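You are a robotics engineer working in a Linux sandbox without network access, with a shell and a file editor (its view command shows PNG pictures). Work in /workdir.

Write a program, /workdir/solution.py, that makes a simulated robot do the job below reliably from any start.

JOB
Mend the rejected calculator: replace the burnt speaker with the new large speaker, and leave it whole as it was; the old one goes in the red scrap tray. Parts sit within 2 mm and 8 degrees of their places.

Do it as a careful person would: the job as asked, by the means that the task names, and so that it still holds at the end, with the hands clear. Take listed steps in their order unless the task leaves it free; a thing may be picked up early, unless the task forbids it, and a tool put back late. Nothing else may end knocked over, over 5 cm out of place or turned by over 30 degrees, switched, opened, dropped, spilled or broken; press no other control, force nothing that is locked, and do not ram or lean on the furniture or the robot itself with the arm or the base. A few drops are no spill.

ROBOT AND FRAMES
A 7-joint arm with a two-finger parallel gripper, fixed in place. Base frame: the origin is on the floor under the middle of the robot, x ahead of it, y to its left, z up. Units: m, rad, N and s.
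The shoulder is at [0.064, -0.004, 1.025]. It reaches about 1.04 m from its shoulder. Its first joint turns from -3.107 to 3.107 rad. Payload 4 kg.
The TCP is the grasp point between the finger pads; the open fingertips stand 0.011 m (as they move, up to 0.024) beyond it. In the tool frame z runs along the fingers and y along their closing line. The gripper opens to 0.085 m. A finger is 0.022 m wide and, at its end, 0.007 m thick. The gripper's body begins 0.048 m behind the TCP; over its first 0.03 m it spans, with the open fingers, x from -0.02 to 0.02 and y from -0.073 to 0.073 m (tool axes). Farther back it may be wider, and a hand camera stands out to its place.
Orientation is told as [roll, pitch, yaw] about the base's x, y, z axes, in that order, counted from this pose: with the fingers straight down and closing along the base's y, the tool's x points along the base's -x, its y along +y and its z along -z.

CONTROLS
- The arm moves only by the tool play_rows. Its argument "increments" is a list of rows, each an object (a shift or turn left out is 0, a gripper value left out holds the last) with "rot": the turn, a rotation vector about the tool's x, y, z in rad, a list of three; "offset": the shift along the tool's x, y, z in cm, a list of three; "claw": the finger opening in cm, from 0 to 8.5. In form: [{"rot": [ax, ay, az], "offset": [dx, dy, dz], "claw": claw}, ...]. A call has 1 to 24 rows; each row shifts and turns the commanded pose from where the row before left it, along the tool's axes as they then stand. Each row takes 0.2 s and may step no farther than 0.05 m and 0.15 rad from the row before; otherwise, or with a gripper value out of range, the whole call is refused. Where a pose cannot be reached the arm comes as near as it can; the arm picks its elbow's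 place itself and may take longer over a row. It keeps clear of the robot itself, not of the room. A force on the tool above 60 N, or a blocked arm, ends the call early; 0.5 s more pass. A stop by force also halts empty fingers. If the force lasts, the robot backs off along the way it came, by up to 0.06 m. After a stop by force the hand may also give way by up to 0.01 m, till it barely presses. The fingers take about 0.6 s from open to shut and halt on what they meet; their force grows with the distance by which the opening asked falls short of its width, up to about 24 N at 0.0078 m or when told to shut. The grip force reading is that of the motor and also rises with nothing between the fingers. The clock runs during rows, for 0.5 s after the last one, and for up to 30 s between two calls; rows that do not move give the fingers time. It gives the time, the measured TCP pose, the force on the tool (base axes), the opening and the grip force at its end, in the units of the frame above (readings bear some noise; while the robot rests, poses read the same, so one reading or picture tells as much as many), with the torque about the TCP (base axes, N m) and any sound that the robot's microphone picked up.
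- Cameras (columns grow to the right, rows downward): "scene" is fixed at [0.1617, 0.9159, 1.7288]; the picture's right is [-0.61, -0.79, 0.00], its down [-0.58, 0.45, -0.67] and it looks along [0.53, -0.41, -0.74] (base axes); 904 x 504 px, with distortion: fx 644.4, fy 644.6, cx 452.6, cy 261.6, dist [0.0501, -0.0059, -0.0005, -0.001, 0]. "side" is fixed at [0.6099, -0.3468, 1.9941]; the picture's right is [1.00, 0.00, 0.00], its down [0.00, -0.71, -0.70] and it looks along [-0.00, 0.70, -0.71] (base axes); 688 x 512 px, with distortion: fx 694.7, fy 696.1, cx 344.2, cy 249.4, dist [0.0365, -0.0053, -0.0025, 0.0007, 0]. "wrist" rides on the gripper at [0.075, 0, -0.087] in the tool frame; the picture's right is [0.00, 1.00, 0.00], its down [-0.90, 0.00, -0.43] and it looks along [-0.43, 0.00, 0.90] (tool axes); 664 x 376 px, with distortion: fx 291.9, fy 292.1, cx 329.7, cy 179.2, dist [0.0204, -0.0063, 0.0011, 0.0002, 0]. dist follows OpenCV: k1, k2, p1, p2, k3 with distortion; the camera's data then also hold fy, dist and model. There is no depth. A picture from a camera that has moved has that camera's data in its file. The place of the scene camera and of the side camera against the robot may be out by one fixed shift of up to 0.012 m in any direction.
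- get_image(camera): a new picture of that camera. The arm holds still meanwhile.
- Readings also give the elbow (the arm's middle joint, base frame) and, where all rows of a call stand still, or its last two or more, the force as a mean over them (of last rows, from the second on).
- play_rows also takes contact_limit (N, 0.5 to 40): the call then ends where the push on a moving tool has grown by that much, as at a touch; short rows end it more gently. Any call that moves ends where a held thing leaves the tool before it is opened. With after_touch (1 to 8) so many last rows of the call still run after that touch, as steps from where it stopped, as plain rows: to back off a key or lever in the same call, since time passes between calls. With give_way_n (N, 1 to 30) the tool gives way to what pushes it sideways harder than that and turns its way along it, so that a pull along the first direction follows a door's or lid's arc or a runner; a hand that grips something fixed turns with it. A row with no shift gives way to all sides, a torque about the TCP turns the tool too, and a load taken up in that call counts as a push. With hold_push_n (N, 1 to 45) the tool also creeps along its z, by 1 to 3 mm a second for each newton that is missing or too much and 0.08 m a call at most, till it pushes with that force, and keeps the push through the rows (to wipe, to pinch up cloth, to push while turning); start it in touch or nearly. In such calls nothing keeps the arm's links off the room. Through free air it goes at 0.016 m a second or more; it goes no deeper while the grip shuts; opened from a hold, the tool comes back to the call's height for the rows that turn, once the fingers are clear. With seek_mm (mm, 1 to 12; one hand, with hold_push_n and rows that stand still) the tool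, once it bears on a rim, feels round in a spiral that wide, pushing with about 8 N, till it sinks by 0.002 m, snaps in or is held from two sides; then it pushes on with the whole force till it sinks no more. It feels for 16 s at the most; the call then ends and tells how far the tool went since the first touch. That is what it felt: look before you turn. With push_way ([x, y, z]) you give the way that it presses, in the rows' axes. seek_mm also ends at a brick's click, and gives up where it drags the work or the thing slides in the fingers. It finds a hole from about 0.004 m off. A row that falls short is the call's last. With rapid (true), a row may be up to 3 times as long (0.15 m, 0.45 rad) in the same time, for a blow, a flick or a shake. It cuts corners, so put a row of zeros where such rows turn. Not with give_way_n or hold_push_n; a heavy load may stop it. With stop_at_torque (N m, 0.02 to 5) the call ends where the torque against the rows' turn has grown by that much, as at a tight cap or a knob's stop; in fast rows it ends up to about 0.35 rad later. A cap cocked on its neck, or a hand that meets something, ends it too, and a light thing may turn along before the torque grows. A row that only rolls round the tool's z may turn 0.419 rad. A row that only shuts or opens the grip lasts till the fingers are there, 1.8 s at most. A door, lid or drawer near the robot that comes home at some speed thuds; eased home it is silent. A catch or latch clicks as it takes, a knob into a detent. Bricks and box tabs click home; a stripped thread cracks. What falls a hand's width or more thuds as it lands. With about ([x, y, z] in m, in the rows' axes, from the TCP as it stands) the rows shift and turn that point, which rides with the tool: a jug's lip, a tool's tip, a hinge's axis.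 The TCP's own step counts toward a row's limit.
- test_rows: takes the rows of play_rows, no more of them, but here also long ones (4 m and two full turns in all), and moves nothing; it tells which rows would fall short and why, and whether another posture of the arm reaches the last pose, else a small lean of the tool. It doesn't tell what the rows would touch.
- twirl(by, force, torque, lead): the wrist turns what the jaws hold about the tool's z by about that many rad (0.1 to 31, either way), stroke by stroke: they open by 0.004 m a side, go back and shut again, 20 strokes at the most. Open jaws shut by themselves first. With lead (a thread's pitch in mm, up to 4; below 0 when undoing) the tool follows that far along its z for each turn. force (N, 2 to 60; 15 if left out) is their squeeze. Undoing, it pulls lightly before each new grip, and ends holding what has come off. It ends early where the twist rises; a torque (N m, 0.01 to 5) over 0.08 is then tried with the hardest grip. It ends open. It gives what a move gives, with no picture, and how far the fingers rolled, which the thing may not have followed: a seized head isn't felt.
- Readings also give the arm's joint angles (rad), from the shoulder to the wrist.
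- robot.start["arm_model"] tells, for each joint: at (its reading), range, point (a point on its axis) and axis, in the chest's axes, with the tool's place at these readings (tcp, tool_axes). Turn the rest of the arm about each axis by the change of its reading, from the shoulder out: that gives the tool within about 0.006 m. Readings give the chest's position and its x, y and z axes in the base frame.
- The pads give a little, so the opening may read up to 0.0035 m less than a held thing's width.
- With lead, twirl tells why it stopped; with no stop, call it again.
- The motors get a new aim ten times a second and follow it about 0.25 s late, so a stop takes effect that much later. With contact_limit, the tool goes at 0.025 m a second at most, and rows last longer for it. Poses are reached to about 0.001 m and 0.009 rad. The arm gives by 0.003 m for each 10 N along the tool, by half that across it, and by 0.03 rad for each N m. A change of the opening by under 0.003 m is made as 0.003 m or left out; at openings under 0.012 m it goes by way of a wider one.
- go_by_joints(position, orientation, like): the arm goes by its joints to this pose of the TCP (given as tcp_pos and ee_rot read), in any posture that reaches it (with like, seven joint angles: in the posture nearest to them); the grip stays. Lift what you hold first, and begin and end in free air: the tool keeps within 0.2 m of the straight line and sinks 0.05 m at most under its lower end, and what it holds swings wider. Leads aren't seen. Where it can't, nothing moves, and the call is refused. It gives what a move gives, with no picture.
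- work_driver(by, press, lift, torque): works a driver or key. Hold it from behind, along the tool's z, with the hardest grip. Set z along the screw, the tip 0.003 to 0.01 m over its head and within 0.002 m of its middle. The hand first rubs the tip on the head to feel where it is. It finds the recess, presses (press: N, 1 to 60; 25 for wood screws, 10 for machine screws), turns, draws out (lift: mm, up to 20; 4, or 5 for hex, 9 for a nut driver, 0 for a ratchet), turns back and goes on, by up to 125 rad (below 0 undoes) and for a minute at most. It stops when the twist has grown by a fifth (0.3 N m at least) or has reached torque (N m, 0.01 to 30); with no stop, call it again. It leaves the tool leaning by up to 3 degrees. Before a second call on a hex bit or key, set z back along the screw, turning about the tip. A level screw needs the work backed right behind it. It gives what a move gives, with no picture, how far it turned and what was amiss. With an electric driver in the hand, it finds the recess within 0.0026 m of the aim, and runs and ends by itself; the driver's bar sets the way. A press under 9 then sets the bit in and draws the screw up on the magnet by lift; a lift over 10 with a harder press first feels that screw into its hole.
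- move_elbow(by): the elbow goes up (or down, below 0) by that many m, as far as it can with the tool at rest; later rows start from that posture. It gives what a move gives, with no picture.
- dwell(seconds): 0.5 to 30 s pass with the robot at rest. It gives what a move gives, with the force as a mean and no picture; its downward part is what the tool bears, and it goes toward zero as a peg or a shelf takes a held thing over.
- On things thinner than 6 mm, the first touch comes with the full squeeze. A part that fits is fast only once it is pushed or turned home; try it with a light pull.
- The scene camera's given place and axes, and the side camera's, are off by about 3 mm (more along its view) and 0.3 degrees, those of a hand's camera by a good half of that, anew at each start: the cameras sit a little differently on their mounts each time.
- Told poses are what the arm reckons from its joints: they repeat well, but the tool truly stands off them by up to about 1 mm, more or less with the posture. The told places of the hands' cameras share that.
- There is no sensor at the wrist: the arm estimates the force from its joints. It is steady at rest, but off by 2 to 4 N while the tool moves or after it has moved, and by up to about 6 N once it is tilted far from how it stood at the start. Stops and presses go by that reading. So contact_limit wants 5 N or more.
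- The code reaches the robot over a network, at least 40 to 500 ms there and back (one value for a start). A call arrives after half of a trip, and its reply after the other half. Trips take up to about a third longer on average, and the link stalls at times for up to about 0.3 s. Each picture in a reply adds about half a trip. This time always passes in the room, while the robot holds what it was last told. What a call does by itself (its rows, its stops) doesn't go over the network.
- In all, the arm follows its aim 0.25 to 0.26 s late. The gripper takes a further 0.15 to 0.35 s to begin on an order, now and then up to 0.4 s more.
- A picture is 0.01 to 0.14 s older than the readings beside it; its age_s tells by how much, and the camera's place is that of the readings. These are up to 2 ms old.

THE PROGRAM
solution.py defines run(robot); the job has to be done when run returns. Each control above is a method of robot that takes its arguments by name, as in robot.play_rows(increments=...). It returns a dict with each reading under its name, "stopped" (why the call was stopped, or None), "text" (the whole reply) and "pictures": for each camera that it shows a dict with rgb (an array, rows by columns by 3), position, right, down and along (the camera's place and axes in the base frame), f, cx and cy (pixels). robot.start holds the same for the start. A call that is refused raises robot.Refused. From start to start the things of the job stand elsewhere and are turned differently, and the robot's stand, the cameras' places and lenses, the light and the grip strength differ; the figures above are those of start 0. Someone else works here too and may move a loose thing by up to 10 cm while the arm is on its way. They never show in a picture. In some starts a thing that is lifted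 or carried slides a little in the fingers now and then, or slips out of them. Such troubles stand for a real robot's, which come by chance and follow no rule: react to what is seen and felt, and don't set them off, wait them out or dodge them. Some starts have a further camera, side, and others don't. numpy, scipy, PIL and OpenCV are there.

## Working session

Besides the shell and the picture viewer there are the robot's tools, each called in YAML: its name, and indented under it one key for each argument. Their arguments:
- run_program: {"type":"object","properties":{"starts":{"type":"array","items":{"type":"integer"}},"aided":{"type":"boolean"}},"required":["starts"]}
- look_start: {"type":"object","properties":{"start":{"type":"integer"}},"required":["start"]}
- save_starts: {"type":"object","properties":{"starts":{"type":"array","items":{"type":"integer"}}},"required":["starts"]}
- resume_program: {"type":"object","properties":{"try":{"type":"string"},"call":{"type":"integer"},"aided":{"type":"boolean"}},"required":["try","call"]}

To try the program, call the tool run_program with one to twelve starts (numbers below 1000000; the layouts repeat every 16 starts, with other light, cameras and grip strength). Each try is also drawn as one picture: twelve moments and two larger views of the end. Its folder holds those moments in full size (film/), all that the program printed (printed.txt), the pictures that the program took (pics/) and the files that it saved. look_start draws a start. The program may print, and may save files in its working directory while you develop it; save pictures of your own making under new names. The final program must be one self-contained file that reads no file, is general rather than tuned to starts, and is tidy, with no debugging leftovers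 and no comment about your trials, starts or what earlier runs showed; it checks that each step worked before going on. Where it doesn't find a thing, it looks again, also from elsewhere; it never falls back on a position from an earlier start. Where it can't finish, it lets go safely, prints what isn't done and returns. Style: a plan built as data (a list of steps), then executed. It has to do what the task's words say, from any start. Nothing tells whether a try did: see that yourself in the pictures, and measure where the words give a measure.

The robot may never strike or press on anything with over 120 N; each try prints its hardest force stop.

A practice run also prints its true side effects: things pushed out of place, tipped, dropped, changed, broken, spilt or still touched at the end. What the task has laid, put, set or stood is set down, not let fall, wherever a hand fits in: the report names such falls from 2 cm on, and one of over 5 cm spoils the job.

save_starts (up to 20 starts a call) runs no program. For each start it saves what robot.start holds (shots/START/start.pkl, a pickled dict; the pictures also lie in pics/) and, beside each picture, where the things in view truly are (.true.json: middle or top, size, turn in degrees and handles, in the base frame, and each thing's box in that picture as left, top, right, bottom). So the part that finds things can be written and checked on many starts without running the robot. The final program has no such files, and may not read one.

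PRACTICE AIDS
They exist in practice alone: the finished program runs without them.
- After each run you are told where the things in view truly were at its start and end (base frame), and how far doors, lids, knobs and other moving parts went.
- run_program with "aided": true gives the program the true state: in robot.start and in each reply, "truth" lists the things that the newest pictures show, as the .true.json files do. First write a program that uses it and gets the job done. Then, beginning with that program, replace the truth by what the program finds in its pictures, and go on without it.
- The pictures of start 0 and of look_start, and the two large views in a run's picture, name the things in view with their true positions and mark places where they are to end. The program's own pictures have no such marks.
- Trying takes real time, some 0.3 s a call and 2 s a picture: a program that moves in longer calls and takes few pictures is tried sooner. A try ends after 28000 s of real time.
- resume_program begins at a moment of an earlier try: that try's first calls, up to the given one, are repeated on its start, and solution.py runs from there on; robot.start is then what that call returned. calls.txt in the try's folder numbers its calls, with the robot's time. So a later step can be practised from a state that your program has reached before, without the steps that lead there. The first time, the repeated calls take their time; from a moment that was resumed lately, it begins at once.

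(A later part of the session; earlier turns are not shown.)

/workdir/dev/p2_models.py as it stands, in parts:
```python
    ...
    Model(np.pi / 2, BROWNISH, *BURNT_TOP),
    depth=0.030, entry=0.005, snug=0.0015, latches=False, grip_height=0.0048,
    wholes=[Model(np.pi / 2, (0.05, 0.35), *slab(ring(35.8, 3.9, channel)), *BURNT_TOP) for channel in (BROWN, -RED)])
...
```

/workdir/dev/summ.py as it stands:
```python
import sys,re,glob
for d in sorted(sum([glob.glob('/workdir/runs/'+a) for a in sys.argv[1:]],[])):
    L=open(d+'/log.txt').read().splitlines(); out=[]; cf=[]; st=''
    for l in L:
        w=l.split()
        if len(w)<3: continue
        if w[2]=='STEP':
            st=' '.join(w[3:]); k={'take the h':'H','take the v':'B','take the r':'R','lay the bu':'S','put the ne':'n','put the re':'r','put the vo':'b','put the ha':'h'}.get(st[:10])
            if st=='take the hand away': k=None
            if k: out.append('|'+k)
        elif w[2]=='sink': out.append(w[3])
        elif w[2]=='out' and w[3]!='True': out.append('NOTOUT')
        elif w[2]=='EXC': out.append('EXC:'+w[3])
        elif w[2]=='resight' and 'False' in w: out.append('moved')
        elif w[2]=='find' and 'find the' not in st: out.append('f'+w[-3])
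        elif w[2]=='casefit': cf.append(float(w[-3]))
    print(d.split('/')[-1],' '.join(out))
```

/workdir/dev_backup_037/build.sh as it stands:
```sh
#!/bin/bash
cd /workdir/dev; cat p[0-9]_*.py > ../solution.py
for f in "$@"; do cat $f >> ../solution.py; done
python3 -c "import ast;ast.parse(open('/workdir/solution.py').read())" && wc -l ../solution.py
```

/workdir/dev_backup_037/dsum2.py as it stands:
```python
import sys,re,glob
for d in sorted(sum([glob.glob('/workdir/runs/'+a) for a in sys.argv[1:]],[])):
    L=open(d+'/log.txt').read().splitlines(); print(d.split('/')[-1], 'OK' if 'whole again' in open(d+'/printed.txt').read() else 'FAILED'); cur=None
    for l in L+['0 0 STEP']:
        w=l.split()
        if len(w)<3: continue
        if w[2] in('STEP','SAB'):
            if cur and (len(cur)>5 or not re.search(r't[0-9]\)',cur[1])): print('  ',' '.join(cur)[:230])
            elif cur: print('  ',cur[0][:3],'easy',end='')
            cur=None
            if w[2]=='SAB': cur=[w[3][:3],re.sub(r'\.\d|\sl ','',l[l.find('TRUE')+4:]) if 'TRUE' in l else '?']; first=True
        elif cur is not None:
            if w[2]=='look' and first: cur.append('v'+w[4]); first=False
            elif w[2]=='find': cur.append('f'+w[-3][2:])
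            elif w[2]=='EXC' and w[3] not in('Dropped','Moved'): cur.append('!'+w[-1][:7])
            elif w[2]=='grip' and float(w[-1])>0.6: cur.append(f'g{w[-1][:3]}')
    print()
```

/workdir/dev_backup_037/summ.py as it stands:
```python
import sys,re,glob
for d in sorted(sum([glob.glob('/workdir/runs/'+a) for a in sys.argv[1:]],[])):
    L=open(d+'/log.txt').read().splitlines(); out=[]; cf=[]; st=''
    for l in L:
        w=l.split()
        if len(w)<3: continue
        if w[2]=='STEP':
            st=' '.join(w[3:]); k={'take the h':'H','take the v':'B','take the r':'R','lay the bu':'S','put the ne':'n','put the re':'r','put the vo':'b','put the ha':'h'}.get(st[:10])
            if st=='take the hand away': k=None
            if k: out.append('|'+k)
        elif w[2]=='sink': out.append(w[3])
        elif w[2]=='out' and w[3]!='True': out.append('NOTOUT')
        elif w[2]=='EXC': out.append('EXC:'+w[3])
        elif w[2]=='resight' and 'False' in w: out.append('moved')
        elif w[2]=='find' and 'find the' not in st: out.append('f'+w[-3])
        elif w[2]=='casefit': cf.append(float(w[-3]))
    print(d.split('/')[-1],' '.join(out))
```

```bash
cd /workdir; python3 dev/summ.py '040*'; grep -h " grip " runs/040*/log.txt | awk '{print $NF}' | sort -n | tail -8 | xargs; n=$(grep -n "EXC" runs/040_start159/log.txt | head -1 | cut -d: -f1); sed -n "$((n-28)),$((n+22))p" runs/040_start159/log.txt | cut -c1-200
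```

```text
040_start158 0.0 |H -0.4 |B 0.9 |R -0.5 |S -0.1 |n -0.1 |r 11.8 11.8 11.5 11.6 11.6 11.6 3.1 |b 2.1 |h 1.1
040_start159 1.9 |H -0.2 |B 0.8 f0.76 |R 0.8 |S -0.2 |n EXC:Retry -0.2 |r 1.6 |b f0.76 2.0 |h 1.1
040_start160 1.3 |H -0.1 |B 0.9 f0.77 |R 0.6 |S 1.1 |n -0.2 |r 1.6 |b f0.77 2.0 |h 1.3
040_start161 -1.6 |H -0.2 |B 0.9 |R 2.2 |S -0.2 |n f0.91 moved EXC:Moved -0.4 |r 11.1 11.1 2.4 |b f0.79 2.2 |h 1.1
040_start162 -3.1 |H -0.4 |B 1.1 |R -0.3 |S 0.7 |n -0.2 |r 1.2 |b 1.8 |h 1.3
040_start163 0.9 |H -0.4 |B 0.8 f0.79 |R 1.1 |S 0.9 |n -0.1 |r 1.6 |b f0.78 0.8 |h 1.2
040_start164 0.7 |H -0.1 |B 1.0 f0.79 |R 1.0 |S -0.1 |n -0.1 |r 1.4 |b f0.79 2.3 |h 1.0
040_start165 1.6 |H -0.2 |B 0.8 |R 0.1 |S 0.8 |n 0.3 |r 1.2 |b f0.78 2.1 |h 1.3
040_start166 0.9 |H -0.2 |B 1.0 |R 2.8 |S 0.7 |n 0.4 |r 1.2 |b 2.0 |h 1.3
040_start167 -1.9 |H -0.1 |B 0.0 |R 2.0 |S 3.5 |n -0.0 |r 1.6 |b 1.1 |h 1.2
040_start168 1.0 |H -0.2 |B 1.3 |R 0.9 |S 1.4 |n -0.1 |r 1.4 |b 1.0 |h 1.3
040_start169 0.6 |H 0.1 |B 1.1 f0.79 |R -0.5 |S 1.1 |n -0.1 |r 10.5 10.3 1.5 |b f0.78 1.3 |h 1.2
0.55 0.59 0.68 0.73 0.75 0.76 1.59 2.49
112  169.8  infingers burnt speaker (166.8,-61.8,-5.8 y0.3 l-0.2,-0.3) m 0.51 held [ 0.5 -0.4 -5.7] [ 0.   0.1 -0.1] 
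113  172.2    arm (166.2,-60.8,-22.0 y0.4 l-0.2,-0.4) lag 0.3 F[ 0.5 -0.8  0.1] op 18.1 q7 1.78 dev 0.06  
114  173.4    arm (166.2,-60.8,-26.0 y0.4 l-0.2,-0.4) lag 0.3 F[-0.6  1.4 -0.8] op 18.1 q7 1.78 dev 0.06  
115  174.7    arm (166.1,-60.5,-30.0 y0.4 l-0.2,-0.4) lag 0.3 F[-2.2 -0.9 -0.1] op 18.1 q7 1.78 dev 0.06  
116  176.0    arm (166.2,-60.2,-30.5 y0.4 l0.2,-0.2) lag 3.8 F[-2.1 -2.   5.2] op 18.1 q7 1.78 dev 0.07  
116  176.0  sink -0.2
117  177.0    arm (166.1,-60.7,-30.4 y0.4 l0.0,-0.2) lag 0.6 F[-1.2  0.4  0.6] op 18.1 q7 1.78 dev 0.07  
118  178.4    arm (166.1,-60.5,-30.4 y0.4 l0.1,-0.2) lag 0.6 F[-1.2  0.6  0.3] op 28.9 q7 1.78 dev 0.07  
119  180.1    arm (166.1,-60.4,25.5 y0.4 l0.1,-0.2) lag 0.5 F[-1.9 -0.1 -1.6] op 28.9 q7 1.77 dev 0.06  
120  180.1    look wrist 27
120  180.1  settle (165.8,-60.3,-36.0 y0.5 l-0.0,0.0) m 0.84 s 0.96
120  180.1  resight burnt speaker True (165.8,-60.3,-36.0 y0.5 l-0.0,0.0) 
121  180.1    look wrist 28
121  180.1  settle (166.7,-61.5,-40.0 y-179.4 l-0.0,0.0) m 0.91 s 0.81
121  180.1  resight scrap tray True (166.7,-61.5,-40.0 y-179.4 l-0.0,0.0) 
121  180.1 STEP put the new speaker in
122  183.0    arm (0.2,-0.1,25.1 y-0.1 l-0.1,-0.4) lag 0.1 F[-1.6 -1.1 -0.8] op 28.9 q7 1.49 dev 0.04  
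123  186.2    arm (-7.4,-105.3,25.3 y-85.5 l0.1,0.1) lag 0.3 F[ 0.  -0.5  0. ] op 28.9 q7 0.21 dev 0.29  
124  186.2    look wrist 29
124  186.2  settle (-7.2,-106.1,-40.0 y49.5 l-0.0,0.0) m 0.91 s 0.65
124  186.2  resight new speaker True (-7.2,-106.1,-40.0 y49.5 l-0.0,0.0) 
125  189.4    arm (-7.7,-106.8,-15.6 y-85.4 l0.1,0.1) lag -0.3 F[-1.8 -0.4 -0.4] op 28.9 q7 0.23 dev 0.31  
126  189.4    look wrist 30
126  189.4  settle (-7.1,-106.1,-40.0 y49.2 l-0.0,0.0) m 0.87 s 0.56
126  189.4  resight new speaker True (-7.1,-106.1,-40.0 y49.2 l-0.0,0.0) 
126  189.4  grip new speaker (-7.1,-106.1,-35.3 y-85.8 l-0.0,0.0) w 18 op 29 plain 0.00 awk 0.45
127  191.8    arm (-6.7,-106.3,-35.1 y-85.5 l0.1,0.1) lag 0.2 F[-1.  -2.2  0.6] op 28.9 q7 0.23 dev 0.32  
128  192.9    arm (-7.3,-105.9,-33.2 y-85.4 l0.4,0.2) lag 0.0 F[-0.4 -0.4  0.5] op 24.3 q7 0.24 dev 0.32  stopped in row 1: the force on the tool passed its limit at 60 N (the readings are from after 
128  192.9 EXC Retry stopped in row 1: the force on the tool passed its limit at 60 N (the readings are from after the stop); the commanded pose is now the measured one
129  194.5    arm (-7.0,-105.8,24.0 y-85.4 l0.4,0.2) lag -1.0 F[ 1.1 -1.1 -0.7] op 27.2 q7 0.20 dev 0.28  
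130  198.9    arm (-7.7,-106.5,23.2 y49.3 l-0.4,-0.2) lag -1.8 F[0.8 0.1 0.9] op 27.2 q7 2.18 dev -0.09  
131  198.9    look wrist 31
131  198.9  settle (-6.7,-104.4,-40.0 y49.7 l-0.0,0.0) m 0.90 s 0.65
131  198.9  resight new speaker True (-6.7,-104.4,-40.0 y49.7 l-0.0,0.0) 
132  202.1    arm (-6.7,-104.7,-15.6 y49.7 l-0.3,-0.2) lag -0.3 F[-3.2 -2.1  0.5] op 27.2 q7 2.17 dev -0.10  
133  202.1    look wrist 32
133  202.1  settle (-6.4,-104.3,-40.0 y49.2 l-0.0,0.0) m 0.91 s 0.53
133  202.1  resight new speaker True (-6.4,-104.3,-40.0 y49.2 l-0.0,0.0) 
133  202.1  grip new speaker (-6.4,-104.3,-35.3 y49.2 l-0.0,0.0) w 18 op 29 plain 0.00 awk 2.49
134  204.5    arm (-6.3,-104.2,-35.2 y49.2 l-0.3,-0.1) lag 0.1 F[-2.   0.1  1.1] op 27.2 q7 2.16 dev -0.11  
135  205.7    arm (-6.7,-104.2,-34.3 y49.2 l-0.1,-0.2) lag 0.9 F[-2.2  0.8  0.8] op 18.1 q7 2.16 dev -0.11  
136  207.3    arm (-6.3,-104.2,17.2 y49.1 l-0.3,-0.1) lag -0.5 F[-1.1  0.1 -1.6] op 18.1 q7 2.18 dev -0.09  
137  209.7    arm (0.1,0.2,16.9 y0.0 l-0.3,-0.3) lag -0.8 F[ 0.4 -1.5  0. ] op 18.1 q7 1.47 dev 0.02  
138  209.7    look wrist 33
138  209.7  infingers new speaker (-0.2,-0.0,11.3 y0.1 l-0.3,-0.3) m 0.77 held [-0.1 -0.5 -5.7] [ 0.  -0.  -0.1] 
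138  209.7  casefit (-0.6,0.2,0.2 y0.0 l0.0,0.0) m 0.87 s 0.69
139  212.1    arm (0.1,-0.5,-16.3 y0.1 l-0.0,0.3) lag -0.5 F[ 0.1 -1.1 -0.4] op 18.1 q7 1.47 dev 0.03  
140  212.1    look wrist 34
140  212.1  infingers new speaker (-0.1,-0.6,-22.1 y0.2 l-0.0,0.2) m 0.83 held [ 0.1 -0.5 -5.7] [0. 0. 0.] 
140  212.1  casefit (-0.5,0.2,0.2 y0.0 l0.0,-0.0) m 0.79 s 0.56
141  214.0    arm (0.2,-0.7,-16.6 y-0.4 l-0.0,-0.2) lag -0.8 F[-0.8 -0.6  0.4] op 18.1 q7 1.46 dev 0.02  
```

```bash
cd /workdir; grep -l "passed its limit" runs/0[234]*/log.txt | while read f; do grep -B3 "arm.*passed its limit" $f | grep -v "EXC\|look\|settle" | tail -3 | cut -c1-125 | sed "s|^|${f:5:12} |"; done | tail -40; echo; for k in "new speaker" "burnt speaker" "retainer" "voice board" hatch; do echo -n "$k: "; grep -h -A2 " grip $k .*plain" runs/03[6-9]*/log.txt runs/04*/log.txt | grep " arm" | awk 'NR%2==0' | sed 's/.*lag \([-0-9.]*\).*/\1/' | sort -n | awk '{a[NR]=$1} END{print NR, a[1], a[int(NR/2)], a[int(NR*0.9)], a[NR]}'; done
```

```text
034_start2/l 213  280.6  resight new speaker True (98.9,-26.1,-26.9 y-2.8 l-1.2,44.9)  TRUE(104.8,-26.4,-28.0 y123.1 l t45)
034_start2/l 214  282.2    arm (102.6,-25.5,-23.1 y-2.9 l-1.0,45.1) lag 0.5 F[1.5 0.2 0.5] op 29.3 q7 2.05 dev 0.49  
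034_start2/l 215  283.4    arm (104.4,-24.9,-20.9 y-3.0 l-0.8,44.9) lag 0.0 F[ 5.7 -0.9  2.6] op 17.9 q7 2.05 dev 0.49  stopped in row 1: 
040_start159 126  189.4  grip new speaker (-7.1,-106.1,-35.3 y-85.8 l-0.0,0.0) w 18 op 29 plain 0.00 awk 0.45
040_start159 127  191.8    arm (-6.7,-106.3,-35.1 y-85.5 l0.1,0.1) lag 0.2 F[-1.  -2.2  0.6] op 28.9 q7 0.23 dev 0.32  
040_start159 128  192.9    arm (-7.3,-105.9,-33.2 y-85.4 l0.4,0.2) lag 0.0 F[-0.4 -0.4  0.5] op 24.3 q7 0.24 dev 0.32  stopped in row 1: t

new speaker: 31 0.0 0.9 1.6 2.5
burnt speaker: 19 0.5 0.8 1.2 1.3
retainer: 60 -0.7 -0.1 0.4 0.6
voice board: 42 -0.1 0.2 0.4 0.7
hatch: 39 -0.2 0.2 0.4 0.5
```

```bash
cd /workdir; for s in 158 161 169; do echo == $s; sed -n '/STEP put the new/,/STEP put the voice/p' runs/040_start$s/log.txt | grep -v "look wrist" | awk '/STEP put the ret/{p=1} p||/casefit|settle/' | grep -v " arm " | tail -24 | cut -c1-150; done
```

```text
== 158
124  165.3  settle (98.0,-100.6,-40.0 y71.8 l-0.0,-0.0) m 0.94 s 0.56
129  172.6  casefit (-0.1,-0.3,0.2 y-0.0 l0.0,0.0) m 0.88 s 0.67
131  174.7  casefit (-0.2,-0.1,0.1 y-0.0 l0.0,-0.0) m 0.80 s 0.56
140  184.3  casefit (-0.1,-0.1,0.2 y0.0 l0.0,-0.0) m 0.91 s 0.66
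140  184.3  settle (-0.1,0.2,-29.8 y-0.5 l-0.0,-0.0) m 0.94 s 0.65
140  184.3 STEP put the retainer back
143  189.2  settle (316.1,-68.3,-40.0 y-90.0 l-0.0,-0.0) m 1.00 s 1.00
143  189.2  resight retainer True (316.1,-68.3,-40.0 y-90.0 l-0.0,-0.0) 
145  192.3  settle (316.3,-68.2,-40.0 y-89.8 l-0.0,-0.0) m 0.98 s 1.00
145  192.3  resight retainer True (316.3,-68.2,-40.0 y-89.8 l-0.0,-0.0) 
145  192.3  grip retainer (316.3,-68.2,-38.3 y-89.8 l-0.0,-0.0) w 28 op 39 plain 0.00 awk 0.16
150  200.3  infingers retainer (-1.6,-0.2,11.2 y0.1 l0.3,1.2) m 0.84 held [-1.3  0.1 -3.6] [-0.   1.1  0.1] 
150  200.3  casefit (-0.1,-0.2,-0.2 y-0.1 l0.0,0.0) m 0.90 s 0.61
152  202.2  infingers retainer (0.9,-0.2,-12.8 y0.1 l-0.2,-0.1) m 0.82 held [-1.3  0.1 -3.6] [0.  1.1 0.1] 
152  202.2  casefit (0.0,0.1,0.3 y0.0 l0.0,0.0) m 0.78 s 0.61
155  206.1  sink 11.8
159  210.1  sink 11.8
163  214.1  sink 11.5
167  218.2  sink 11.6
171  222.4  sink 11.6
175  226.6  sink 11.6
181  232.8  sink 3.1
187  238.3  casefit (0.0,-0.3,0.1 y0.0 l0.0,0.0) m 0.90 s 0.66
187  238.3 STEP put the voice board back
== 161
126  199.7  settle (180.0,28.2,-40.0 y59.9 l-0.0,0.0) m 0.91 s 0.57
131  208.0  casefit (-0.1,0.5,0.2 y-0.0 l0.0,0.0) m 0.88 s 0.68
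133  210.7  casefit (0.0,0.6,0.3 y-0.0 l0.0,-0.0) m 0.82 s 0.56
142  222.6  casefit (-0.1,0.6,0.1 y-0.0 l0.0,0.0) m 0.90 s 0.67
142  222.6  settle (-0.1,0.5,-29.9 y0.6 l-0.0,0.0) m 0.93 s 0.65
142  222.6 STEP put the retainer back
145  228.3  settle (-214.5,63.8,-40.0 y-90.2 l-0.0,0.0) m 0.99 s 1.00
145  228.3  resight retainer True (-214.5,63.8,-40.0 y-90.2 l-0.0,0.0) 
147  232.1  settle (-214.4,63.7,-40.0 y-90.2 l-0.0,0.0) m 0.93 s 1.00
147  232.1  resight retainer True (-214.4,63.7,-40.0 y-90.2 l-0.0,0.0) 
147  232.1  grip retainer (-214.4,63.7,-38.3 y-90.2 l-0.0,0.0) w 28 op 39 plain 0.00 awk 0.16
152  241.2  infingers retainer (0.2,1.0,13.7 y-0.0 l-0.1,1.0) m 0.86 held [-0.9 -0.4 -0.8] [ 0.   1.3 -0.1] 
152  241.2  casefit (-0.1,0.6,0.3 y-0.0 l0.0,0.0) m 0.89 s 0.63
154  243.7  infingers retainer (-0.2,-0.2,-12.2 y0.1 l0.2,0.1) m 0.79 held [-0.9 -0.4 -0.8] [ 0.   1.3 -0. ] 
154  243.7  casefit (-0.1,0.8,0.5 y0.0 l0.0,-0.0) m 0.81 s 0.60
156  245.8  infingers retainer (0.8,1.0,-13.1 y0.0 l0.2,-0.4) m 0.84 held [-0.4 -0.4 -1.4] [ 0.   0.8 -0.1] 
156  245.8  casefit (-0.2,0.7,0.4 y-0.1 l0.0,-0.0) m 0.79 s 0.61
158  247.9  infingers retainer (0.4,-0.6,-13.2 y0.0 l-0.4,-0.1) m 0.85 held [-0.4 -0.4 -1.4] [ 0.   0.8 -0.1] 
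158  247.9  casefit (0.0,0.6,0.3 y0.0 l0.0,-0.0) m 0.81 s 0.60
161  252.6  sink 11.1
165  257.4  sink 11.1
171  264.9  sink 2.4
177  271.6  casefit (-0.1,0.0,0.1 y0.0 l0.0,0.0) m 0.89 s 0.68
177  271.6 STEP put the voice board back
== 169
126  163.4  settle (156.3,-67.2,-40.0 y58.2 l-0.0,0.0) m 0.95 s 0.65
128  166.1  settle (156.9,-67.2,-40.0 y58.0 l-0.0,0.0) m 0.94 s 0.56
133  173.0  casefit (-0.3,0.7,0.3 y0.0 l0.0,0.0) m 0.88 s 0.69
135  175.2  casefit (-0.0,0.9,0.7 y0.0 l0.0,-0.0) m 0.79 s 0.55
144  184.7  casefit (-0.2,0.5,0.5 y-0.0 l0.0,-0.0) m 0.91 s 0.67
144  184.7  settle (0.5,0.4,-29.5 y0.1 l-0.0,0.0) m 0.92 s 0.65
144  184.7 STEP put the retainer back
147  189.5  settle (232.1,-65.9,-40.0 y-89.6 l-0.0,0.0) m 1.00 s 1.00
147  189.5  resight retainer True (232.1,-65.9,-40.0 y-89.6 l-0.0,0.0) 
149  192.4  settle (232.2,-65.9,-40.0 y-89.7 l-0.0,0.0) m 0.98 s 1.00
149  192.4  resight retainer True (232.2,-65.9,-40.0 y-89.7 l-0.0,0.0) 
149  192.4  grip retainer (232.2,-65.9,-38.3 y-89.7 l-0.0,0.0) w 28 op 39 plain 0.00 awk 0.16
154  200.2  infingers retainer (0.6,0.4,8.8 y-0.1 l0.2,0.4) m 0.89 held [ 0.9  0.5 -4.7] [ 0.   0.7 -0.1] 
154  200.2  casefit (-0.3,0.5,0.0 y-0.0 l0.0,0.0) m 0.90 s 0.62
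156  201.9  infingers retainer (0.2,0.1,-12.4 y-0.1 l-0.2,-0.0) m 0.88 held [ 0.9  0.5 -4.7] [ 0.   0.7 -0.1] 
156  201.9  casefit (-0.0,0.6,0.2 y-0.0 l0.0,0.0) m 0.77 s 0.61
159  205.5  sink 10.5
163  209.3  sink 10.3
169  215.2  sink 1.5
176  221.8  casefit (-0.3,-0.2,0.1 y0.0 l-0.0,-0.0) m 0.89 s 0.68
176  221.8 STEP put the voice board back
```

```bash
cd /workdir; sed -i 's/latches=False, grip_height=0.0048/latches=False, grip_height=0.0058/' dev/p2_models.py; grep -n grip_height dev/p2_models.py; grep -h " grip " runs/040*/log.txt | awk '$NF>0.7' | cut -c1-130; dev/build.sh harness.py x_drop2.py
```

```text
159:    grip_height: float  # of the fingertips over its foot
223:    depth=0.004, entry=0.004, snug=0.0017, latches=True, grip_height=0.0048,
229:    depth=0.014, entry=0.008, snug=0.0038, latches=True, grip_height=0.0038,
234:    depth=0.026, entry=0.010, snug=0.0038, latches=True, grip_height=0.0023,
240:    depth=0.030, entry=0.005, snug=0.0015, latches=False, grip_height=0.0058,
245:    depth=0.030, entry=0.005, snug=0.0015, latches=False, grip_height=0.0058,
 78  110.3  grip retainer (0.2,0.7,-24.3 y0.3 l-0.0,-0.0) w 28 op 39 plain 0.00 awk 0.75
133  202.1  grip new speaker (-6.4,-104.3,-35.3 y49.2 l-0.0,0.0) w 18 op 29 plain 0.00 awk 2.49
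 78  130.1  grip retainer (0.5,0.7,-24.3 y0.2 l-0.0,0.0) w 28 op 39 plain 0.00 awk 0.73
 78  126.9  grip retainer (0.6,0.8,-24.3 y-0.1 l-0.0,-0.0) w 28 op 39 plain 0.00 awk 0.76
 79  105.7  grip retainer (1.3,0.6,-26.7 y0.2 l0.5,-0.8) w 28 op 39 plain 0.00 awk 1.59
1718 ../solution.py
```

run_program:
  starts: [0,2,5,4,6,7]
  aided: true

```text
start 0: the program ran to its end; ended at 967 s after 571 calls; force stops 0; side effects: none; picture: runs/041_start0/film.png
truly, at the start (base frame, m): large speaker middle [0.501, 0.382, 0.767], turned -126.0 degrees; service hatch middle [0.463, 0.52, 0.804], turned -45.0 degrees; red scrap tray top [0.643, 0.385, 0.764], turned -67.0 degrees; rejected calculator middle [0.463, 0.52, 0.783], turned -45.0 degrees; scrap tray middle [0.643, 0.385, 0.772], turned -67.0 degrees
truly, at the end (base frame, m): large speaker middle [0.462, 0.519, 0.777], turned 179.0 degrees; service hatch middle [0.463, 0.52, 0.804], turned -45.0 degrees; burnt speaker middle [0.643, 0.385, 0.771], turned -67.0 degrees; red scrap tray top [0.643, 0.385, 0.764], turned -67.0 degrees; rejected calculator middle [0.463, 0.52, 0.783], turned -45.0 degrees; marker pen middle [0.643, 0.644, 0.769], turned -39.0 degrees; scrap tray middle [0.643, 0.385, 0.772], turned -67.0 degrees; hand brush middle [0.7, 0.488, 0.799], turned -42.0 degrees; cross screwdriver middle [0.693, 0.693, 0.775], turned -49.0 degrees; pliers middle [0.745, 0.743, 0.768], turned -37.0 degrees; desk fan vanes middle [0.501, 0.913, 1.025], turned to 0.0 degrees (shut 0.0, open 180.0); desk fan speed dial middle [0.473, 0.908, 0.807], turned to 0.0 degrees (shut 0.0, open 120.0); desk fan middle [0.542, 0.92, 0.959], turned -80.0 degrees
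truly, parts that move: desk fan vanes turns from 0 (shut) to 180 (open) degrees: 0 at the start, 0 to 0 on the way, 0 at the end; desk fan speed dial turns from 0 (shut) to 120 (open) degrees: 0 at the start, 0 to 0 on the way, 0 at the end; top drawer unit drawer slides from 0 (shut) to 455 (open) mm: 0 at the start, 0 to 0 on the way, 0 at the end
The calculator has its new speaker and is whole again; the burnt one i
calls 541 pics 121 t 966 cpu 266

start 2: the program ran to its end; ended at 661 s after 473 calls; force stops 0; side effects: none; picture: runs/041_start2/film.png
truly, at the start (base frame, m): large speaker middle [0.486, 0.338, 0.767], turned 91.0 degrees; service hatch middle [0.428, 0.485, 0.804], turned -45.0 degrees; red scrap tray top [0.597, 0.293, 0.764], turned -54.0 degrees; rejected calculator middle [0.428, 0.485, 0.783], turned -45.0 degrees
truly, at the end (base frame, m): large speaker middle [0.428, 0.484, 0.777], turned 89.0 degrees; service hatch middle [0.428, 0.485, 0.804], turned -45.0 degrees; burnt speaker middle [0.595, 0.291, 0.771], turned -55.0 degrees; red scrap tray top [0.597, 0.293, 0.764], turned -54.0 degrees; rejected calculator middle [0.428, 0.485, 0.783], turned -45.0 degrees; marker pen middle [0.608, 0.608, 0.769], turned -39.0 degrees; hand brush middle [0.665, 0.453, 0.799], turned -42.0 degrees; scrap tray middle [0.597, 0.293, 0.772], turned -54.0 degrees; cross screwdriver middle [0.657, 0.658, 0.775], turned -49.0 degrees; pliers middle [0.71, 0.708, 0.768], turned -37.0 degrees; desk fan vanes middle [0.466, 0.878, 1.025], turned to 0.0 degrees (shut 0.0, open 180.0); desk fan speed dial middle [0.437, 0.873, 0.807], turned to 0.0 degrees (shut 0.0, open 120.0); desk fan middle [0.506, 0.885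, 0.959], turned -80.0 degrees
truly, parts that move: desk fan vanes turns from 0 (shut) to 180 (open) degrees: 0 at the start, 0 to 0 on the way, 0 at the end; desk fan speed dial turns from 0 (shut) to 120 (open) degrees: 0 at the start, 0 to 0 on the way, 0 at the end; top drawer unit drawer slides from 0 (shut) to 455 (open) mm: 0 at the start, 0 to 0 on the way, 0 at the end
The calculator has its new speaker and is whole again; the burnt one i
calls 443 pics 101 t 661 cpu 125

start 5: the program ran to its end; ended at 1295 s after 682 calls; force stops 0; side effects: none; picture: runs/041_start5/film.png
truly, at the start (base frame, m): large speaker middle [0.434, 0.295, 0.767], turned 1.0 degrees; service hatch middle [0.392, 0.449, 0.804], turned -45.0 degrees; red scrap tray top [0.567, 0.235, 0.764], turned -27.0 degrees; red reject bin middle [0.07, 0.778, 0.822], turned -45.0 degrees; rejected calculator middle [0.392, 0.449, 0.783], turned -45.0 degrees
truly, at the end (base frame, m): large speaker middle [0.392, 0.449, 0.777], turned 47.0 degrees; service hatch middle [0.392, 0.449, 0.804], turned -45.0 degrees; burnt speaker middle [0.566, 0.236, 0.771], turned -27.0 degrees; red scrap tray top [0.567, 0.235, 0.764], turned -27.0 degrees; rejected calculator middle [0.392, 0.449, 0.783], turned -45.0 degrees; marker pen middle [0.573, 0.573, 0.769], turned -39.0 degrees; hand brush middle [0.629, 0.417, 0.799], turned -42.0 degrees; scrap tray middle [0.567, 0.235, 0.772], turned -27.0 degrees; cross screwdriver middle [0.622, 0.622, 0.775], turned -49.0 degrees; pliers middle [0.675, 0.672, 0.768], turned -37.0 degrees; desk fan vanes middle [0.43, 0.842, 1.025], turned to 0.0 degrees (shut 0.0, open 180.0); desk fan speed dial middle [0.402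, 0.837, 0.807], turned to 0.0 degrees (shut 0.0, open 120.0); desk fan middle [0.471, 0.85, 0.959], turned -80.0 degrees
truly, parts that move: desk fan vanes turns from 0 (shut) to 180 (open) degrees: 0 at the start, 0 to 0 on the way, 0 at the end; desk fan speed dial turns from 0 (shut) to 120 (open) degrees: 0 at the start, 0 to 0 on the way, 0 at the end; top drawer unit drawer slides from 0 (shut) to 455 (open) mm: 0 at the start, 0 to 0 on the way, 0 at the end
The calculator has its new speaker and is whole again; the burnt one i
calls 652 pics 169 t 1295 cpu 392

start 4: the program ran to its end; ended at 985 s after 532 calls; force stops 1, the hardest at 60 N; side effects: none; picture: runs/041_start4/film.png
truly, at the start (base frame, m): large speaker middle [0.539, 0.33, 0.767], turned 27.0 degrees; service hatch middle [0.463, 0.52, 0.804], turned -45.0 degrees; red scrap tray top [0.614, 0.412, 0.764], turned -90.0 degrees
truly, at the end (base frame, m): large speaker middle [0.463, 0.519, 0.777], turned 0.0 degrees; service hatch middle [0.463, 0.519, 0.804], turned -45.0 degrees; burnt speaker middle [0.612, 0.412, 0.771], turned -45.0 degrees; red scrap tray top [0.614, 0.413, 0.764], turned -90.0 degrees; rejected calculator middle [0.463, 0.519, 0.783], turned -45.0 degrees; scrap tray middle [0.614, 0.413, 0.772], turned -90.0 degrees; marker pen middle [0.643, 0.644, 0.769], turned -39.0 degrees; hand brush middle [0.7, 0.488, 0.799], turned -42.0 degrees; cross screwdriver middle [0.693, 0.693, 0.775], turned -49.0 degrees; pliers middle [0.745, 0.743, 0.768], turned -37.0 degrees; desk fan vanes middle [0.501, 0.913, 1.025], turned to 0.0 degrees (shut 0.0, open 180.0); desk fan speed dial middle [0.473, 0.908, 0.807], turned to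 0.0 degrees (shut 0.0, open 120.0); desk fan middle [0.542, 0.92, 0.959], turned -80.0 degrees
truly, parts that move: desk fan vanes turns from 0 (shut) to 180 (open) degrees: 0 at the start, 0 to 0 on the way, 0 at the end; desk fan speed dial turns from 0 (shut) to 120 (open) degrees: 0 at the start, 0 to 0 on the way, 0 at the end
The calculator has its new speaker and is whole again; the burnt one i
calls 502 pics 120 t 985 cpu 275

start 6: the program ran to its end; ended at 894 s after 648 calls; force stops 0; side effects: none; picture: runs/041_start6/film.png
truly, at the start (base frame, m): large speaker middle [0.52, 0.276, 0.767], turned -174.0 degrees; service hatch middle [0.463, 0.449, 0.804], turned -45.0 degrees; red scrap tray top [0.63, 0.329, 0.764], turned -173.0 degrees; rejected calculator middle [0.463, 0.449, 0.783], turned -45.0 degrees
truly, at the end (base frame, m): large speaker middle [0.463, 0.449, 0.777], turned -180.0 degrees; service hatch middle [0.463, 0.45, 0.804], turned -45.0 degrees; burnt speaker middle [0.631, 0.332, 0.771], turned -39.0 degrees; red scrap tray top [0.63, 0.329, 0.764], turned -173.0 degrees; rejected calculator middle [0.463, 0.45, 0.783], turned -45.0 degrees; scrap tray middle [0.63, 0.329, 0.772], turned -173.0 degrees; marker pen middle [0.643, 0.573, 0.769], turned -39.0 degrees; hand brush middle [0.7, 0.417, 0.799], turned -42.0 degrees; cross screwdriver middle [0.693, 0.623, 0.775], turned -49.0 degrees; pliers middle [0.745, 0.672, 0.768], turned -37.0 degrees; desk fan vanes middle [0.501, 0.842, 1.025], turned to 0.0 degrees (shut 0.0, open 180.0); desk fan speed dial middle [0.473, 0.837, 0.807], turned to 0.0 degrees (shut 0.0, open 120.0); desk fan middle [0.542, 0.85, 0.959], turned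 -80.0 degrees
truly, parts that move: desk fan vanes turns from 0 (shut) to 180 (open) degrees: 0 at the start, 0 to 0 on the way, 0 at the end; desk fan speed dial turns from 0 (shut) to 120 (open) degrees: 0 at the start, 0 to 0 on the way, 0 at the end; top drawer unit drawer slides from 0 (shut) to 455 (open) mm: 0 at the start, 0 to 0 on the way, 0 at the end
The calculator has its new speaker and is whole again; the burnt one i
calls 618 pics 123 t 894 cpu 158

start 7: the program ran to its end; ended at 702 s after 463 calls; force stops 0; side effects: none; picture: runs/041_start7/film.png
truly, at the start (base frame, m): large speaker middle [0.601, 0.352, 0.767], turned 114.0 degrees; service hatch middle [0.534, 0.52, 0.804], turned -45.0 degrees; red scrap tray top [0.703, 0.424, 0.764], turned -49.0 degrees
truly, at the end (base frame, m): large speaker middle [0.533, 0.52, 0.777], turned 46.0 degrees; service hatch middle [0.534, 0.519, 0.804], turned -45.0 degrees; burnt speaker middle [0.701, 0.422, 0.771], turned -50.0 degrees; red scrap tray top [0.703, 0.424, 0.764], turned -49.0 degrees; rejected calculator middle [0.534, 0.519, 0.783], turned -45.0 degrees; scrap tray middle [0.703, 0.424, 0.772], turned -49.0 degrees; marker pen middle [0.714, 0.644, 0.769], turned -39.0 degrees; hand brush middle [0.771, 0.488, 0.799], turned -42.0 degrees; cross screwdriver middle [0.763, 0.693, 0.775], turned -49.0 degrees; pliers middle [0.816, 0.743, 0.768], turned -37.0 degrees; desk fan vanes middle [0.572, 0.913, 1.025], turned to 0.0 degrees (shut 0.0, open 180.0); desk fan speed dial middle [0.543, 0.908, 0.807], turned to 0.0 degrees (shut 0.0, open 120.0); desk fan middle [0.613, 0.92, 0.959], turned -80.0 degrees
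truly, parts that move: desk fan vanes turns from 0 (shut) to 180 (open) degrees: 0 at the start, 0 to 0 on the way, 0 at the end; desk fan speed dial turns from 0 (shut) to 120 (open) degrees: 0 at the start, 0 to 0 on the way, 0 at the end; top drawer unit drawer slides from 0 (shut) to 455 (open) mm: 0 at the start, 0 to 0 on the way, 0 at the end
The calculator has its new speaker and is whole again; the burnt one i
calls 433 pics 100 t 702 cpu 147
```

```bash
cd /workdir; python3 dev/dsum2.py '041*'; grep -B6 "arm.*passed its limit" runs/041_start4/log.txt | cut -c1-160
```

```text
041_start0 OK
   new easy   new (41,-14,-22 y-123 t118) v35 i117/118:79 G6(2.6,0.1) i174/180:79 G36(0.0,0.1) i130/130:89 G36(0.0,0.1)
   ret (38,-16,-9 y-15 t30) v73 i149/30:88 G29(0.6,0.0)
   ret easy   ret (39,-18,-9 y-8 t31) v84 i32/31:87 G29(0.6,0.0)
   voi easy   voi easy   voi easy   hat easy   hat easy
041_start2 OK
   new easy   new easy   ret (-39,15,-8 y-17  t30) v50 i149/30:90 G29(0.6,0.0)
   ret (-30,10,-5 y0  t15) v57 i165/15:83 G29(0.7,0.0)
   ret (-41,13,-6 y-29  t34) v63 i145/34:89 G30(0.6,0.0)
   voi easy   voi easy   voi easy   hat easy   hat easy
041_start4 OK
   new (31,-13,-25 y-11  t158) v31 i151/158:85 G35(1.3,0.1) !162pped_in_row_1: !163pped_in_row_3: i145/153:85 G35(1.3,0.6) !175pped_in_row_1: i139/146:81 G35(1.3,0.6) i176/180:79 G36(0.0,0.1) i130/131:90 G36(0.0,0.1)
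   new easy   ret easy   ret (38,-6,-4 y-12  t17) v84 g28(0.0,0.7)
   ret easy   voi easy   voi easy   voi easy   hat easy   hat easy
041_start5 OK
   new easy   new easy   ret (-38,18,-8 y-9  t30) v43 i31/30:95 G29(0.6,0.0) g28(0.0,0.6)
   ret (10,-17,-20 y1  t40) v50 i137/40:73 G16(1.9,0.0) !245ingers_did_not i136/41:75 G15(1.9,0.0) g28(0.0,0.6)
   ret ? v66 i142/37:93 G30(0.6,0.0) !486_met_something g28(0.0,1.5) !492pped_in_row_4: i1/0:87 G28(0.8,0.0)
   voi easy   voi easy   voi easy   hat easy   hat easy
041_start6 OK
   new (137,-49,-38 y-67t180) v34 i174/180:76 G36(0.0,0.0) i130/131:91 G36(0.0,0.0)
   new easy   ret easy   ret easy   ret (4,-0,-14 y-0t5) v72 !332tainer_did_not !350tainer_did_not G68(0.0,0.7) G68(0.0,0.2) !420tainer_did_not !439tainer_did_not G68(0.0,0.7) G68(0.0,0.2)
   voi easy   voi easy   voi easy   hat easy   hat easy
041_start7 OK
   new easy   new easy   ret ? v44 i36/35:93 G28(0.6,0.0)
   ret (38,-13,-7 y-30 t30) v57 i149/30:98 G30(0.6,0.0)
   ret (38,-15,-8 y-11 t30) v64 i149/30:92 G29(0.6,0.0)
   voi easy   voi easy   voi easy   hat easy   hat easy
171  319.6  inspect (28.6,-15.2,-10.5 y114.2  t145 m 0.85 s 0.46  TRUE(33.2,-14.5,-24.1 y-23.2  t153)
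171  319.6 EXC Moved the new speaker lies awkwardly
172  349.7    arm (30.8,-15.6,50.0 y159.3 l0.1,-0.0) lag 0.0 F[-0.3  1.5 -1.1] op 41.3 q7 -1.62 dev 0.39  
173  354.2    arm (-4.0,-15.2,46.4 y-86.6 l4.9,-29.5) lag 0.3 F[ 0.   1.8 -2.2] op 41.3 q7 -0.14 dev -0.06  
173  354.2  grip new speaker (30.8,-9.6,-14.6 y-86.5 l4.9,-29.6) w 35 op 41 odd 1.38 awk 0.64
174  357.9    arm (30.9,-10.0,-13.7 y-86.6 l4.8,-29.4) lag 0.9 F[-0.9  0.6  1.4] op 41.3 q7 -0.11 dev -0.09  
175  359.4    arm (28.9,-10.0,-12.2 y-86.8 l5.0,-29.5) lag 0.0 F[-0.7  2.7  0.3] op 0.0 q7 -0.12 dev -0.09  stopped in row 1: the force on the tool passed its l
```

```bash
cd /workdir; awk '$1>=298 && $1<=352' runs/041_start6/log.txt | grep -v "look wrist" | cut -c1-170 | sed 's/q7.*dev -*[0-9.]*//' | head -90
```

```text
298  506.9    arm (-3.7,0.3,-0.7 y-0.3 l-0.1,-5.0) lag 0.1 F[-0.5 -0.8  2.3] op 38.9   
299  506.9  settle (-2.4,0.4,-17.6 y-0.0 l0.4,-6.0) m 0.92 s 1.00
299  506.9  resight retainer True (-2.4,0.4,-17.6 y-0.0 l0.4,-6.0)  TRUE(-4.0,-0.7,-14.9 y-0.1 l t5)
299  506.9  grip retainer (-2.6,0.4,-15.9 y-0.0 l0.4,-6.0) w 28 op 39 plain 0.00 awk 0.30
300  508.4    arm (-2.7,0.2,-16.6 y0.1 l0.3,-5.6) lag -0.7 F[-1.5  0.6  3.7] op 38.9   
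301  509.6    arm (-2.6,0.2,-16.6 y0.1 l0.3,-5.6) lag -0.4 F[-1.4  0.6  3.9] op 28.1   
302  510.7    arm (-2.5,0.5,13.6 y0.1 l0.3,-5.6) lag 0.4 F[-1.2  0.8  1.5] op 28.1   
302  510.7 SAB retainer 0 2  TRUE(4.5,-0.7,-14.9 y-0.1 l t5)
302  510.7    arm (-0.2,0.4,12.7 y-0.2 l-0.2,0.4) lag 0.0 F[-1.5 -0.3  1.3] op 0.0   sabotage
302  510.7 EXC Dropped the retainer slipped out of the fingers
303  514.4    arm (-0.2,-0.3,25.5 y-0.2 l-0.2,0.4) lag 0.5 F[-1.3  0.4  0.5] op 0.0   
304  515.6    arm (-0.3,-0.2,25.5 y-0.2 l-0.2,0.4) lag 0.3 F[-1.3  0.4  0.5] op 38.9   
305  516.5    arm (-0.1,-0.2,29.8 y-0.2 l-0.2,0.4) lag 0.4 F[-2.4  0.6  0.8] op 38.9   
306  517.5    arm (0.2,0.5,29.6 y-0.2 l-0.2,0.4) lag 0.2 F[-1.8  0.3  0.8] op 38.9   
307  517.5  settle (5.8,4.2,0.4 y3.7 l25.3,-16.9) m 0.46 s 1.00
307  517.5  find (5.2,0.0,-18.2 y-179.8 l-0.2,4.4) m 0.99 s 1.00
307  517.5  resight retainer False (5.2,0.0,-18.2 y0.2 l-0.2,4.4)  TRUE(4.5,-0.7,-14.9 y-0.1 l t5)
307  517.5 EXC Moved the retainer is not where it was
308  519.4    arm (6.3,0.4,25.6 y0.3 l-0.0,4.5) lag 0.6 F[-2.1  0.5  1.9] op 38.9   
309  519.4  settle (4.6,0.1,-17.7 y0.2 l0.6,4.5) m 1.00 s 1.00
309  519.4  resight retainer True (4.6,0.1,-17.7 y0.2 l0.6,4.5)  TRUE(4.5,-0.7,-14.9 y-0.1 l t5)
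310  521.3    arm (5.7,0.4,-0.6 y0.3 l0.7,4.7) lag -0.6 F[-2.   0.   3.1] op 38.9   
311  521.3  settle (4.8,0.4,-17.8 y0.1 l0.9,4.2) m 0.99 s 1.00
311  521.3  resight retainer True (4.8,0.4,-17.8 y0.1 l0.9,4.2)  TRUE(4.5,-0.7,-14.9 y-0.1 l t5)
311  521.3  grip retainer (5.0,0.4,-16.1 y0.1 l0.9,4.2) w 28 op 39 plain 0.00 awk 0.22
312  522.8    arm (4.5,-0.0,-16.4 y0.2 l1.0,4.5) lag -0.3 F[-2.  -0.2  3.5] op 38.9   
313  524.1    arm (4.5,0.1,-16.4 y0.2 l1.0,4.5) lag -0.1 F[-1.7 -0.2  3.7] op 28.1   
314  525.3    arm (5.2,0.4,13.7 y0.2 l1.0,4.5) lag 0.1 F[-1.9  0.7  0.1] op 28.1   
315  526.2    arm (0.2,0.4,13.7 y0.2 l0.2,0.4) lag 0.1 F[-1.5 -0.4  2.2] op 28.1   
316  526.2  infingers retainer (-0.7,0.5,14.7 y0.3 l0.2,1.7) m 0.90 held [-0.7  0.3  0.9] [0.  1.3 0.1]  TRUE(-0.5,0.0,15.1 y-0.1 l t1)
316  526.2  casefit (-0.2,0.2,0.3 y0.0 l0.0,0.0) m 0.89 s 0.62
316  526.2  case  TRUE(-0.5,0.0,1.1 y-0.1 l t0)
317  527.8    arm (0.5,-0.2,-13.8 y-0.3 l-0.1,-1.4) lag -0.0 F[-2.9 -0.3  3.3] op 28.1   
318  527.8  infingers retainer (0.2,-0.0,-13.7 y-0.2 l-0.1,-0.6) m 0.90 held [-0.1  0.3  0.1] [0.  0.7 0.1]  TRUE(0.2,-0.7,-12.9 y-0.1 l t1)
318  527.8  casefit (-0.3,0.3,0.2 y-0.1 l0.0,-0.0) m 0.73 s 0.59
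318  527.8  case  TRUE(-0.5,0.0,1.1 y-0.1 l t0)
319  529.0    arm (1.0,0.0,-12.5 y0.1 l0.2,-0.6) lag 0.5 F[-2.2  0.9  2.2] op 28.1   
320  530.0    arm (1.3,0.0,-16.6 y0.1 l0.2,-0.6) lag 0.1 F[-1.  -0.5  2.8] op 28.1   
321  530.9    arm (1.1,0.0,-20.9 y0.1 l0.2,-0.6) lag -0.2 F[-1.7 -0.5  3.1] op 28.1   
322  531.9    arm (1.1,0.2,-24.0 y0.1 l0.2,-0.6) lag 0.7 F[-2.   1.   4.1] op 28.1   
323  532.8    arm (1.2,0.4,-24.5 y0.1 l0.1,-0.6) lag 4.2 F[-3.7 -0.6  9.2] op 28.1   
323  532.8  sink 1.6
324  533.6    arm (1.1,0.2,-24.8 y-0.0 l0.1,-0.6) lag 6.9 F[-4.8 -1.9 13.4] op 28.1   
325  534.4    arm (1.1,0.2,-24.8 y-0.0 l0.2,-0.6) lag 9.9 F[-6.3 -3.6 18.9] op 28.1   
326  535.1    arm (1.1,0.2,-24.8 y-0.0 l0.2,-0.6) lag 12.9 F[-7.6 -3.8 23.1] op 28.1   
327  535.9    arm (1.1,0.2,-24.9 y-0.0 l0.2,-0.6) lag 15.8 F[-8.8 -5.3 27.6] op 28.1   
328  536.6    arm (1.2,0.2,-24.9 y-0.0 l0.2,-0.6) lag 18.8 F[-10.1  -6.9  32.2] op 28.1   
329  537.4    arm (1.2,0.2,-24.9 y-0.0 l0.2,-0.6) lag 21.8 F[-11.4  -8.1  36.8] op 28.1   
330  538.2    arm (1.2,0.2,-24.9 y-0.0 l0.2,-0.5) lag 24.8 F[-12.6  -9.6  41.3] op 28.1   
331  538.9    arm (1.2,0.2,-25.0 y-0.0 l0.2,-0.5) lag 27.7 F[-13.8 -11.1  45.8] op 28.1   
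332  540.1    arm (1.2,0.0,-24.4 y0.1 l0.1,-0.5) lag 1.1 F[-2.9  0.8  5.3] op 28.1   
332  540.1 EXC Retry the retainer did not latch
333  541.2    arm (2.3,-0.3,12.2 y0.1 l0.2,-0.6) lag -0.1 F[-1.5  0.4  2. ] op 28.1   
334  542.2    arm (0.1,-0.4,12.1 y0.1 l0.2,-0.6) lag -0.2 F[-0.7 -0.3  1.8] op 28.1   
335  542.2  infingers retainer (-0.2,-0.1,12.2 y0.2 l0.2,0.1) m 0.86 held [-0.1  0.4  0.1] [0.  0.7 0.1]  TRUE(0.2,-0.7,13.1 y-0.1 l t1)
335  542.2  casefit (0.1,0.2,-0.1 y0.0 l0.0,0.0) m 0.89 s 0.62
335  542.2  case  TRUE(0.2,-0.7,1.1 y-0.1 l t0)
336  543.7    arm (0.9,0.1,-13.0 y0.1 l0.2,-0.6) lag 0.1 F[-1.4  0.   3.1] op 28.1   
337  543.7  infingers retainer (0.9,0.5,-12.8 y0.2 l0.2,0.1) m 0.86 held [-0.1  0.4  0.1] [0.  0.7 0.1]  TRUE(1.0,0.0,-10.9 y-0.1 l t1)
337  543.7  casefit (0.2,0.1,-0.1 y0.0 l0.0,-0.0) m 0.72 s 0.60
337  543.7  case  TRUE(0.2,-0.7,1.1 y-0.1 l t0)
338  544.9    arm (1.4,-0.1,-13.3 y-0.4 l-0.5,-0.9) lag 0.1 F[-2.2  0.5  1.5] op 28.1   
339  545.9    arm (1.4,0.1,-17.1 y-0.4 l-0.4,-0.9) lag 0.2 F[-2.7  0.3  3. ] op 28.1   
340  546.8    arm (1.4,0.1,-21.3 y-0.4 l-0.5,-0.9) lag 0.0 F[-2.7 -1.2  3.2] op 28.1   
341  547.8    arm (1.2,0.2,-24.5 y-0.4 l-0.4,-0.9) lag 0.8 F[-1.4 -0.2  5. ] op 28.1   
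342  548.8    arm (1.1,0.3,-24.6 y-0.3 l-0.5,-0.8) lag 4.7 F[-2.7 -1.9 10.7] op 28.1   
342  548.8  sink 1.5
343  549.5    arm (1.1,0.3,-24.7 y-0.3 l-0.4,-0.8) lag 7.6 F[-4.1 -3.5 15.4] op 28.1   
344  550.3    arm (1.2,0.3,-24.7 y-0.3 l-0.3,-0.7) lag 10.6 F[-5.3 -3.9 19.5] op 28.1   
345  551.0    arm (1.2,0.3,-24.8 y-0.2 l-0.2,-0.7) lag 13.5 F[-6.5 -5.5 24. ] op 28.1   
346  551.8    arm (1.2,0.3,-24.8 y-0.2 l-0.1,-0.7) lag 16.5 F[-7.9 -6.8 28.3] op 28.1   
347  552.5    arm (1.2,0.4,-24.9 y-0.2 l-0.1,-0.7) lag 19.4 F[-9.3 -8.5 33. ] op 28.1   
348  553.3    arm (1.2,0.4,-24.9 y-0.1 l-0.1,-0.7) lag 22.4 F[-10.4  -9.8  37.6] op 28.1   
349  554.0    arm (1.2,0.5,-24.9 y-0.1 l-0.1,-0.7) lag 25.4 F[-11.7 -11.1  42.2] op 28.1   
350  555.2    arm (1.2,0.2,-24.5 y-0.4 l-0.4,-0.8) lag 0.9 F[-2.7  1.4  5.6] op 28.1   
350  555.2 EXC Retry the retainer did not latch
351  556.5    arm (1.8,-1.0,12.2 y-0.4 l-0.5,-0.9) lag -0.1 F[-1.1  1.1  2.4] op 28.1   
352  559.6    arm (-212.0,64.1,13.2 y-89.9 l-0.4,0.1) lag 0.9 F[-1.6 -1.3  3. ] op 28.1   
```

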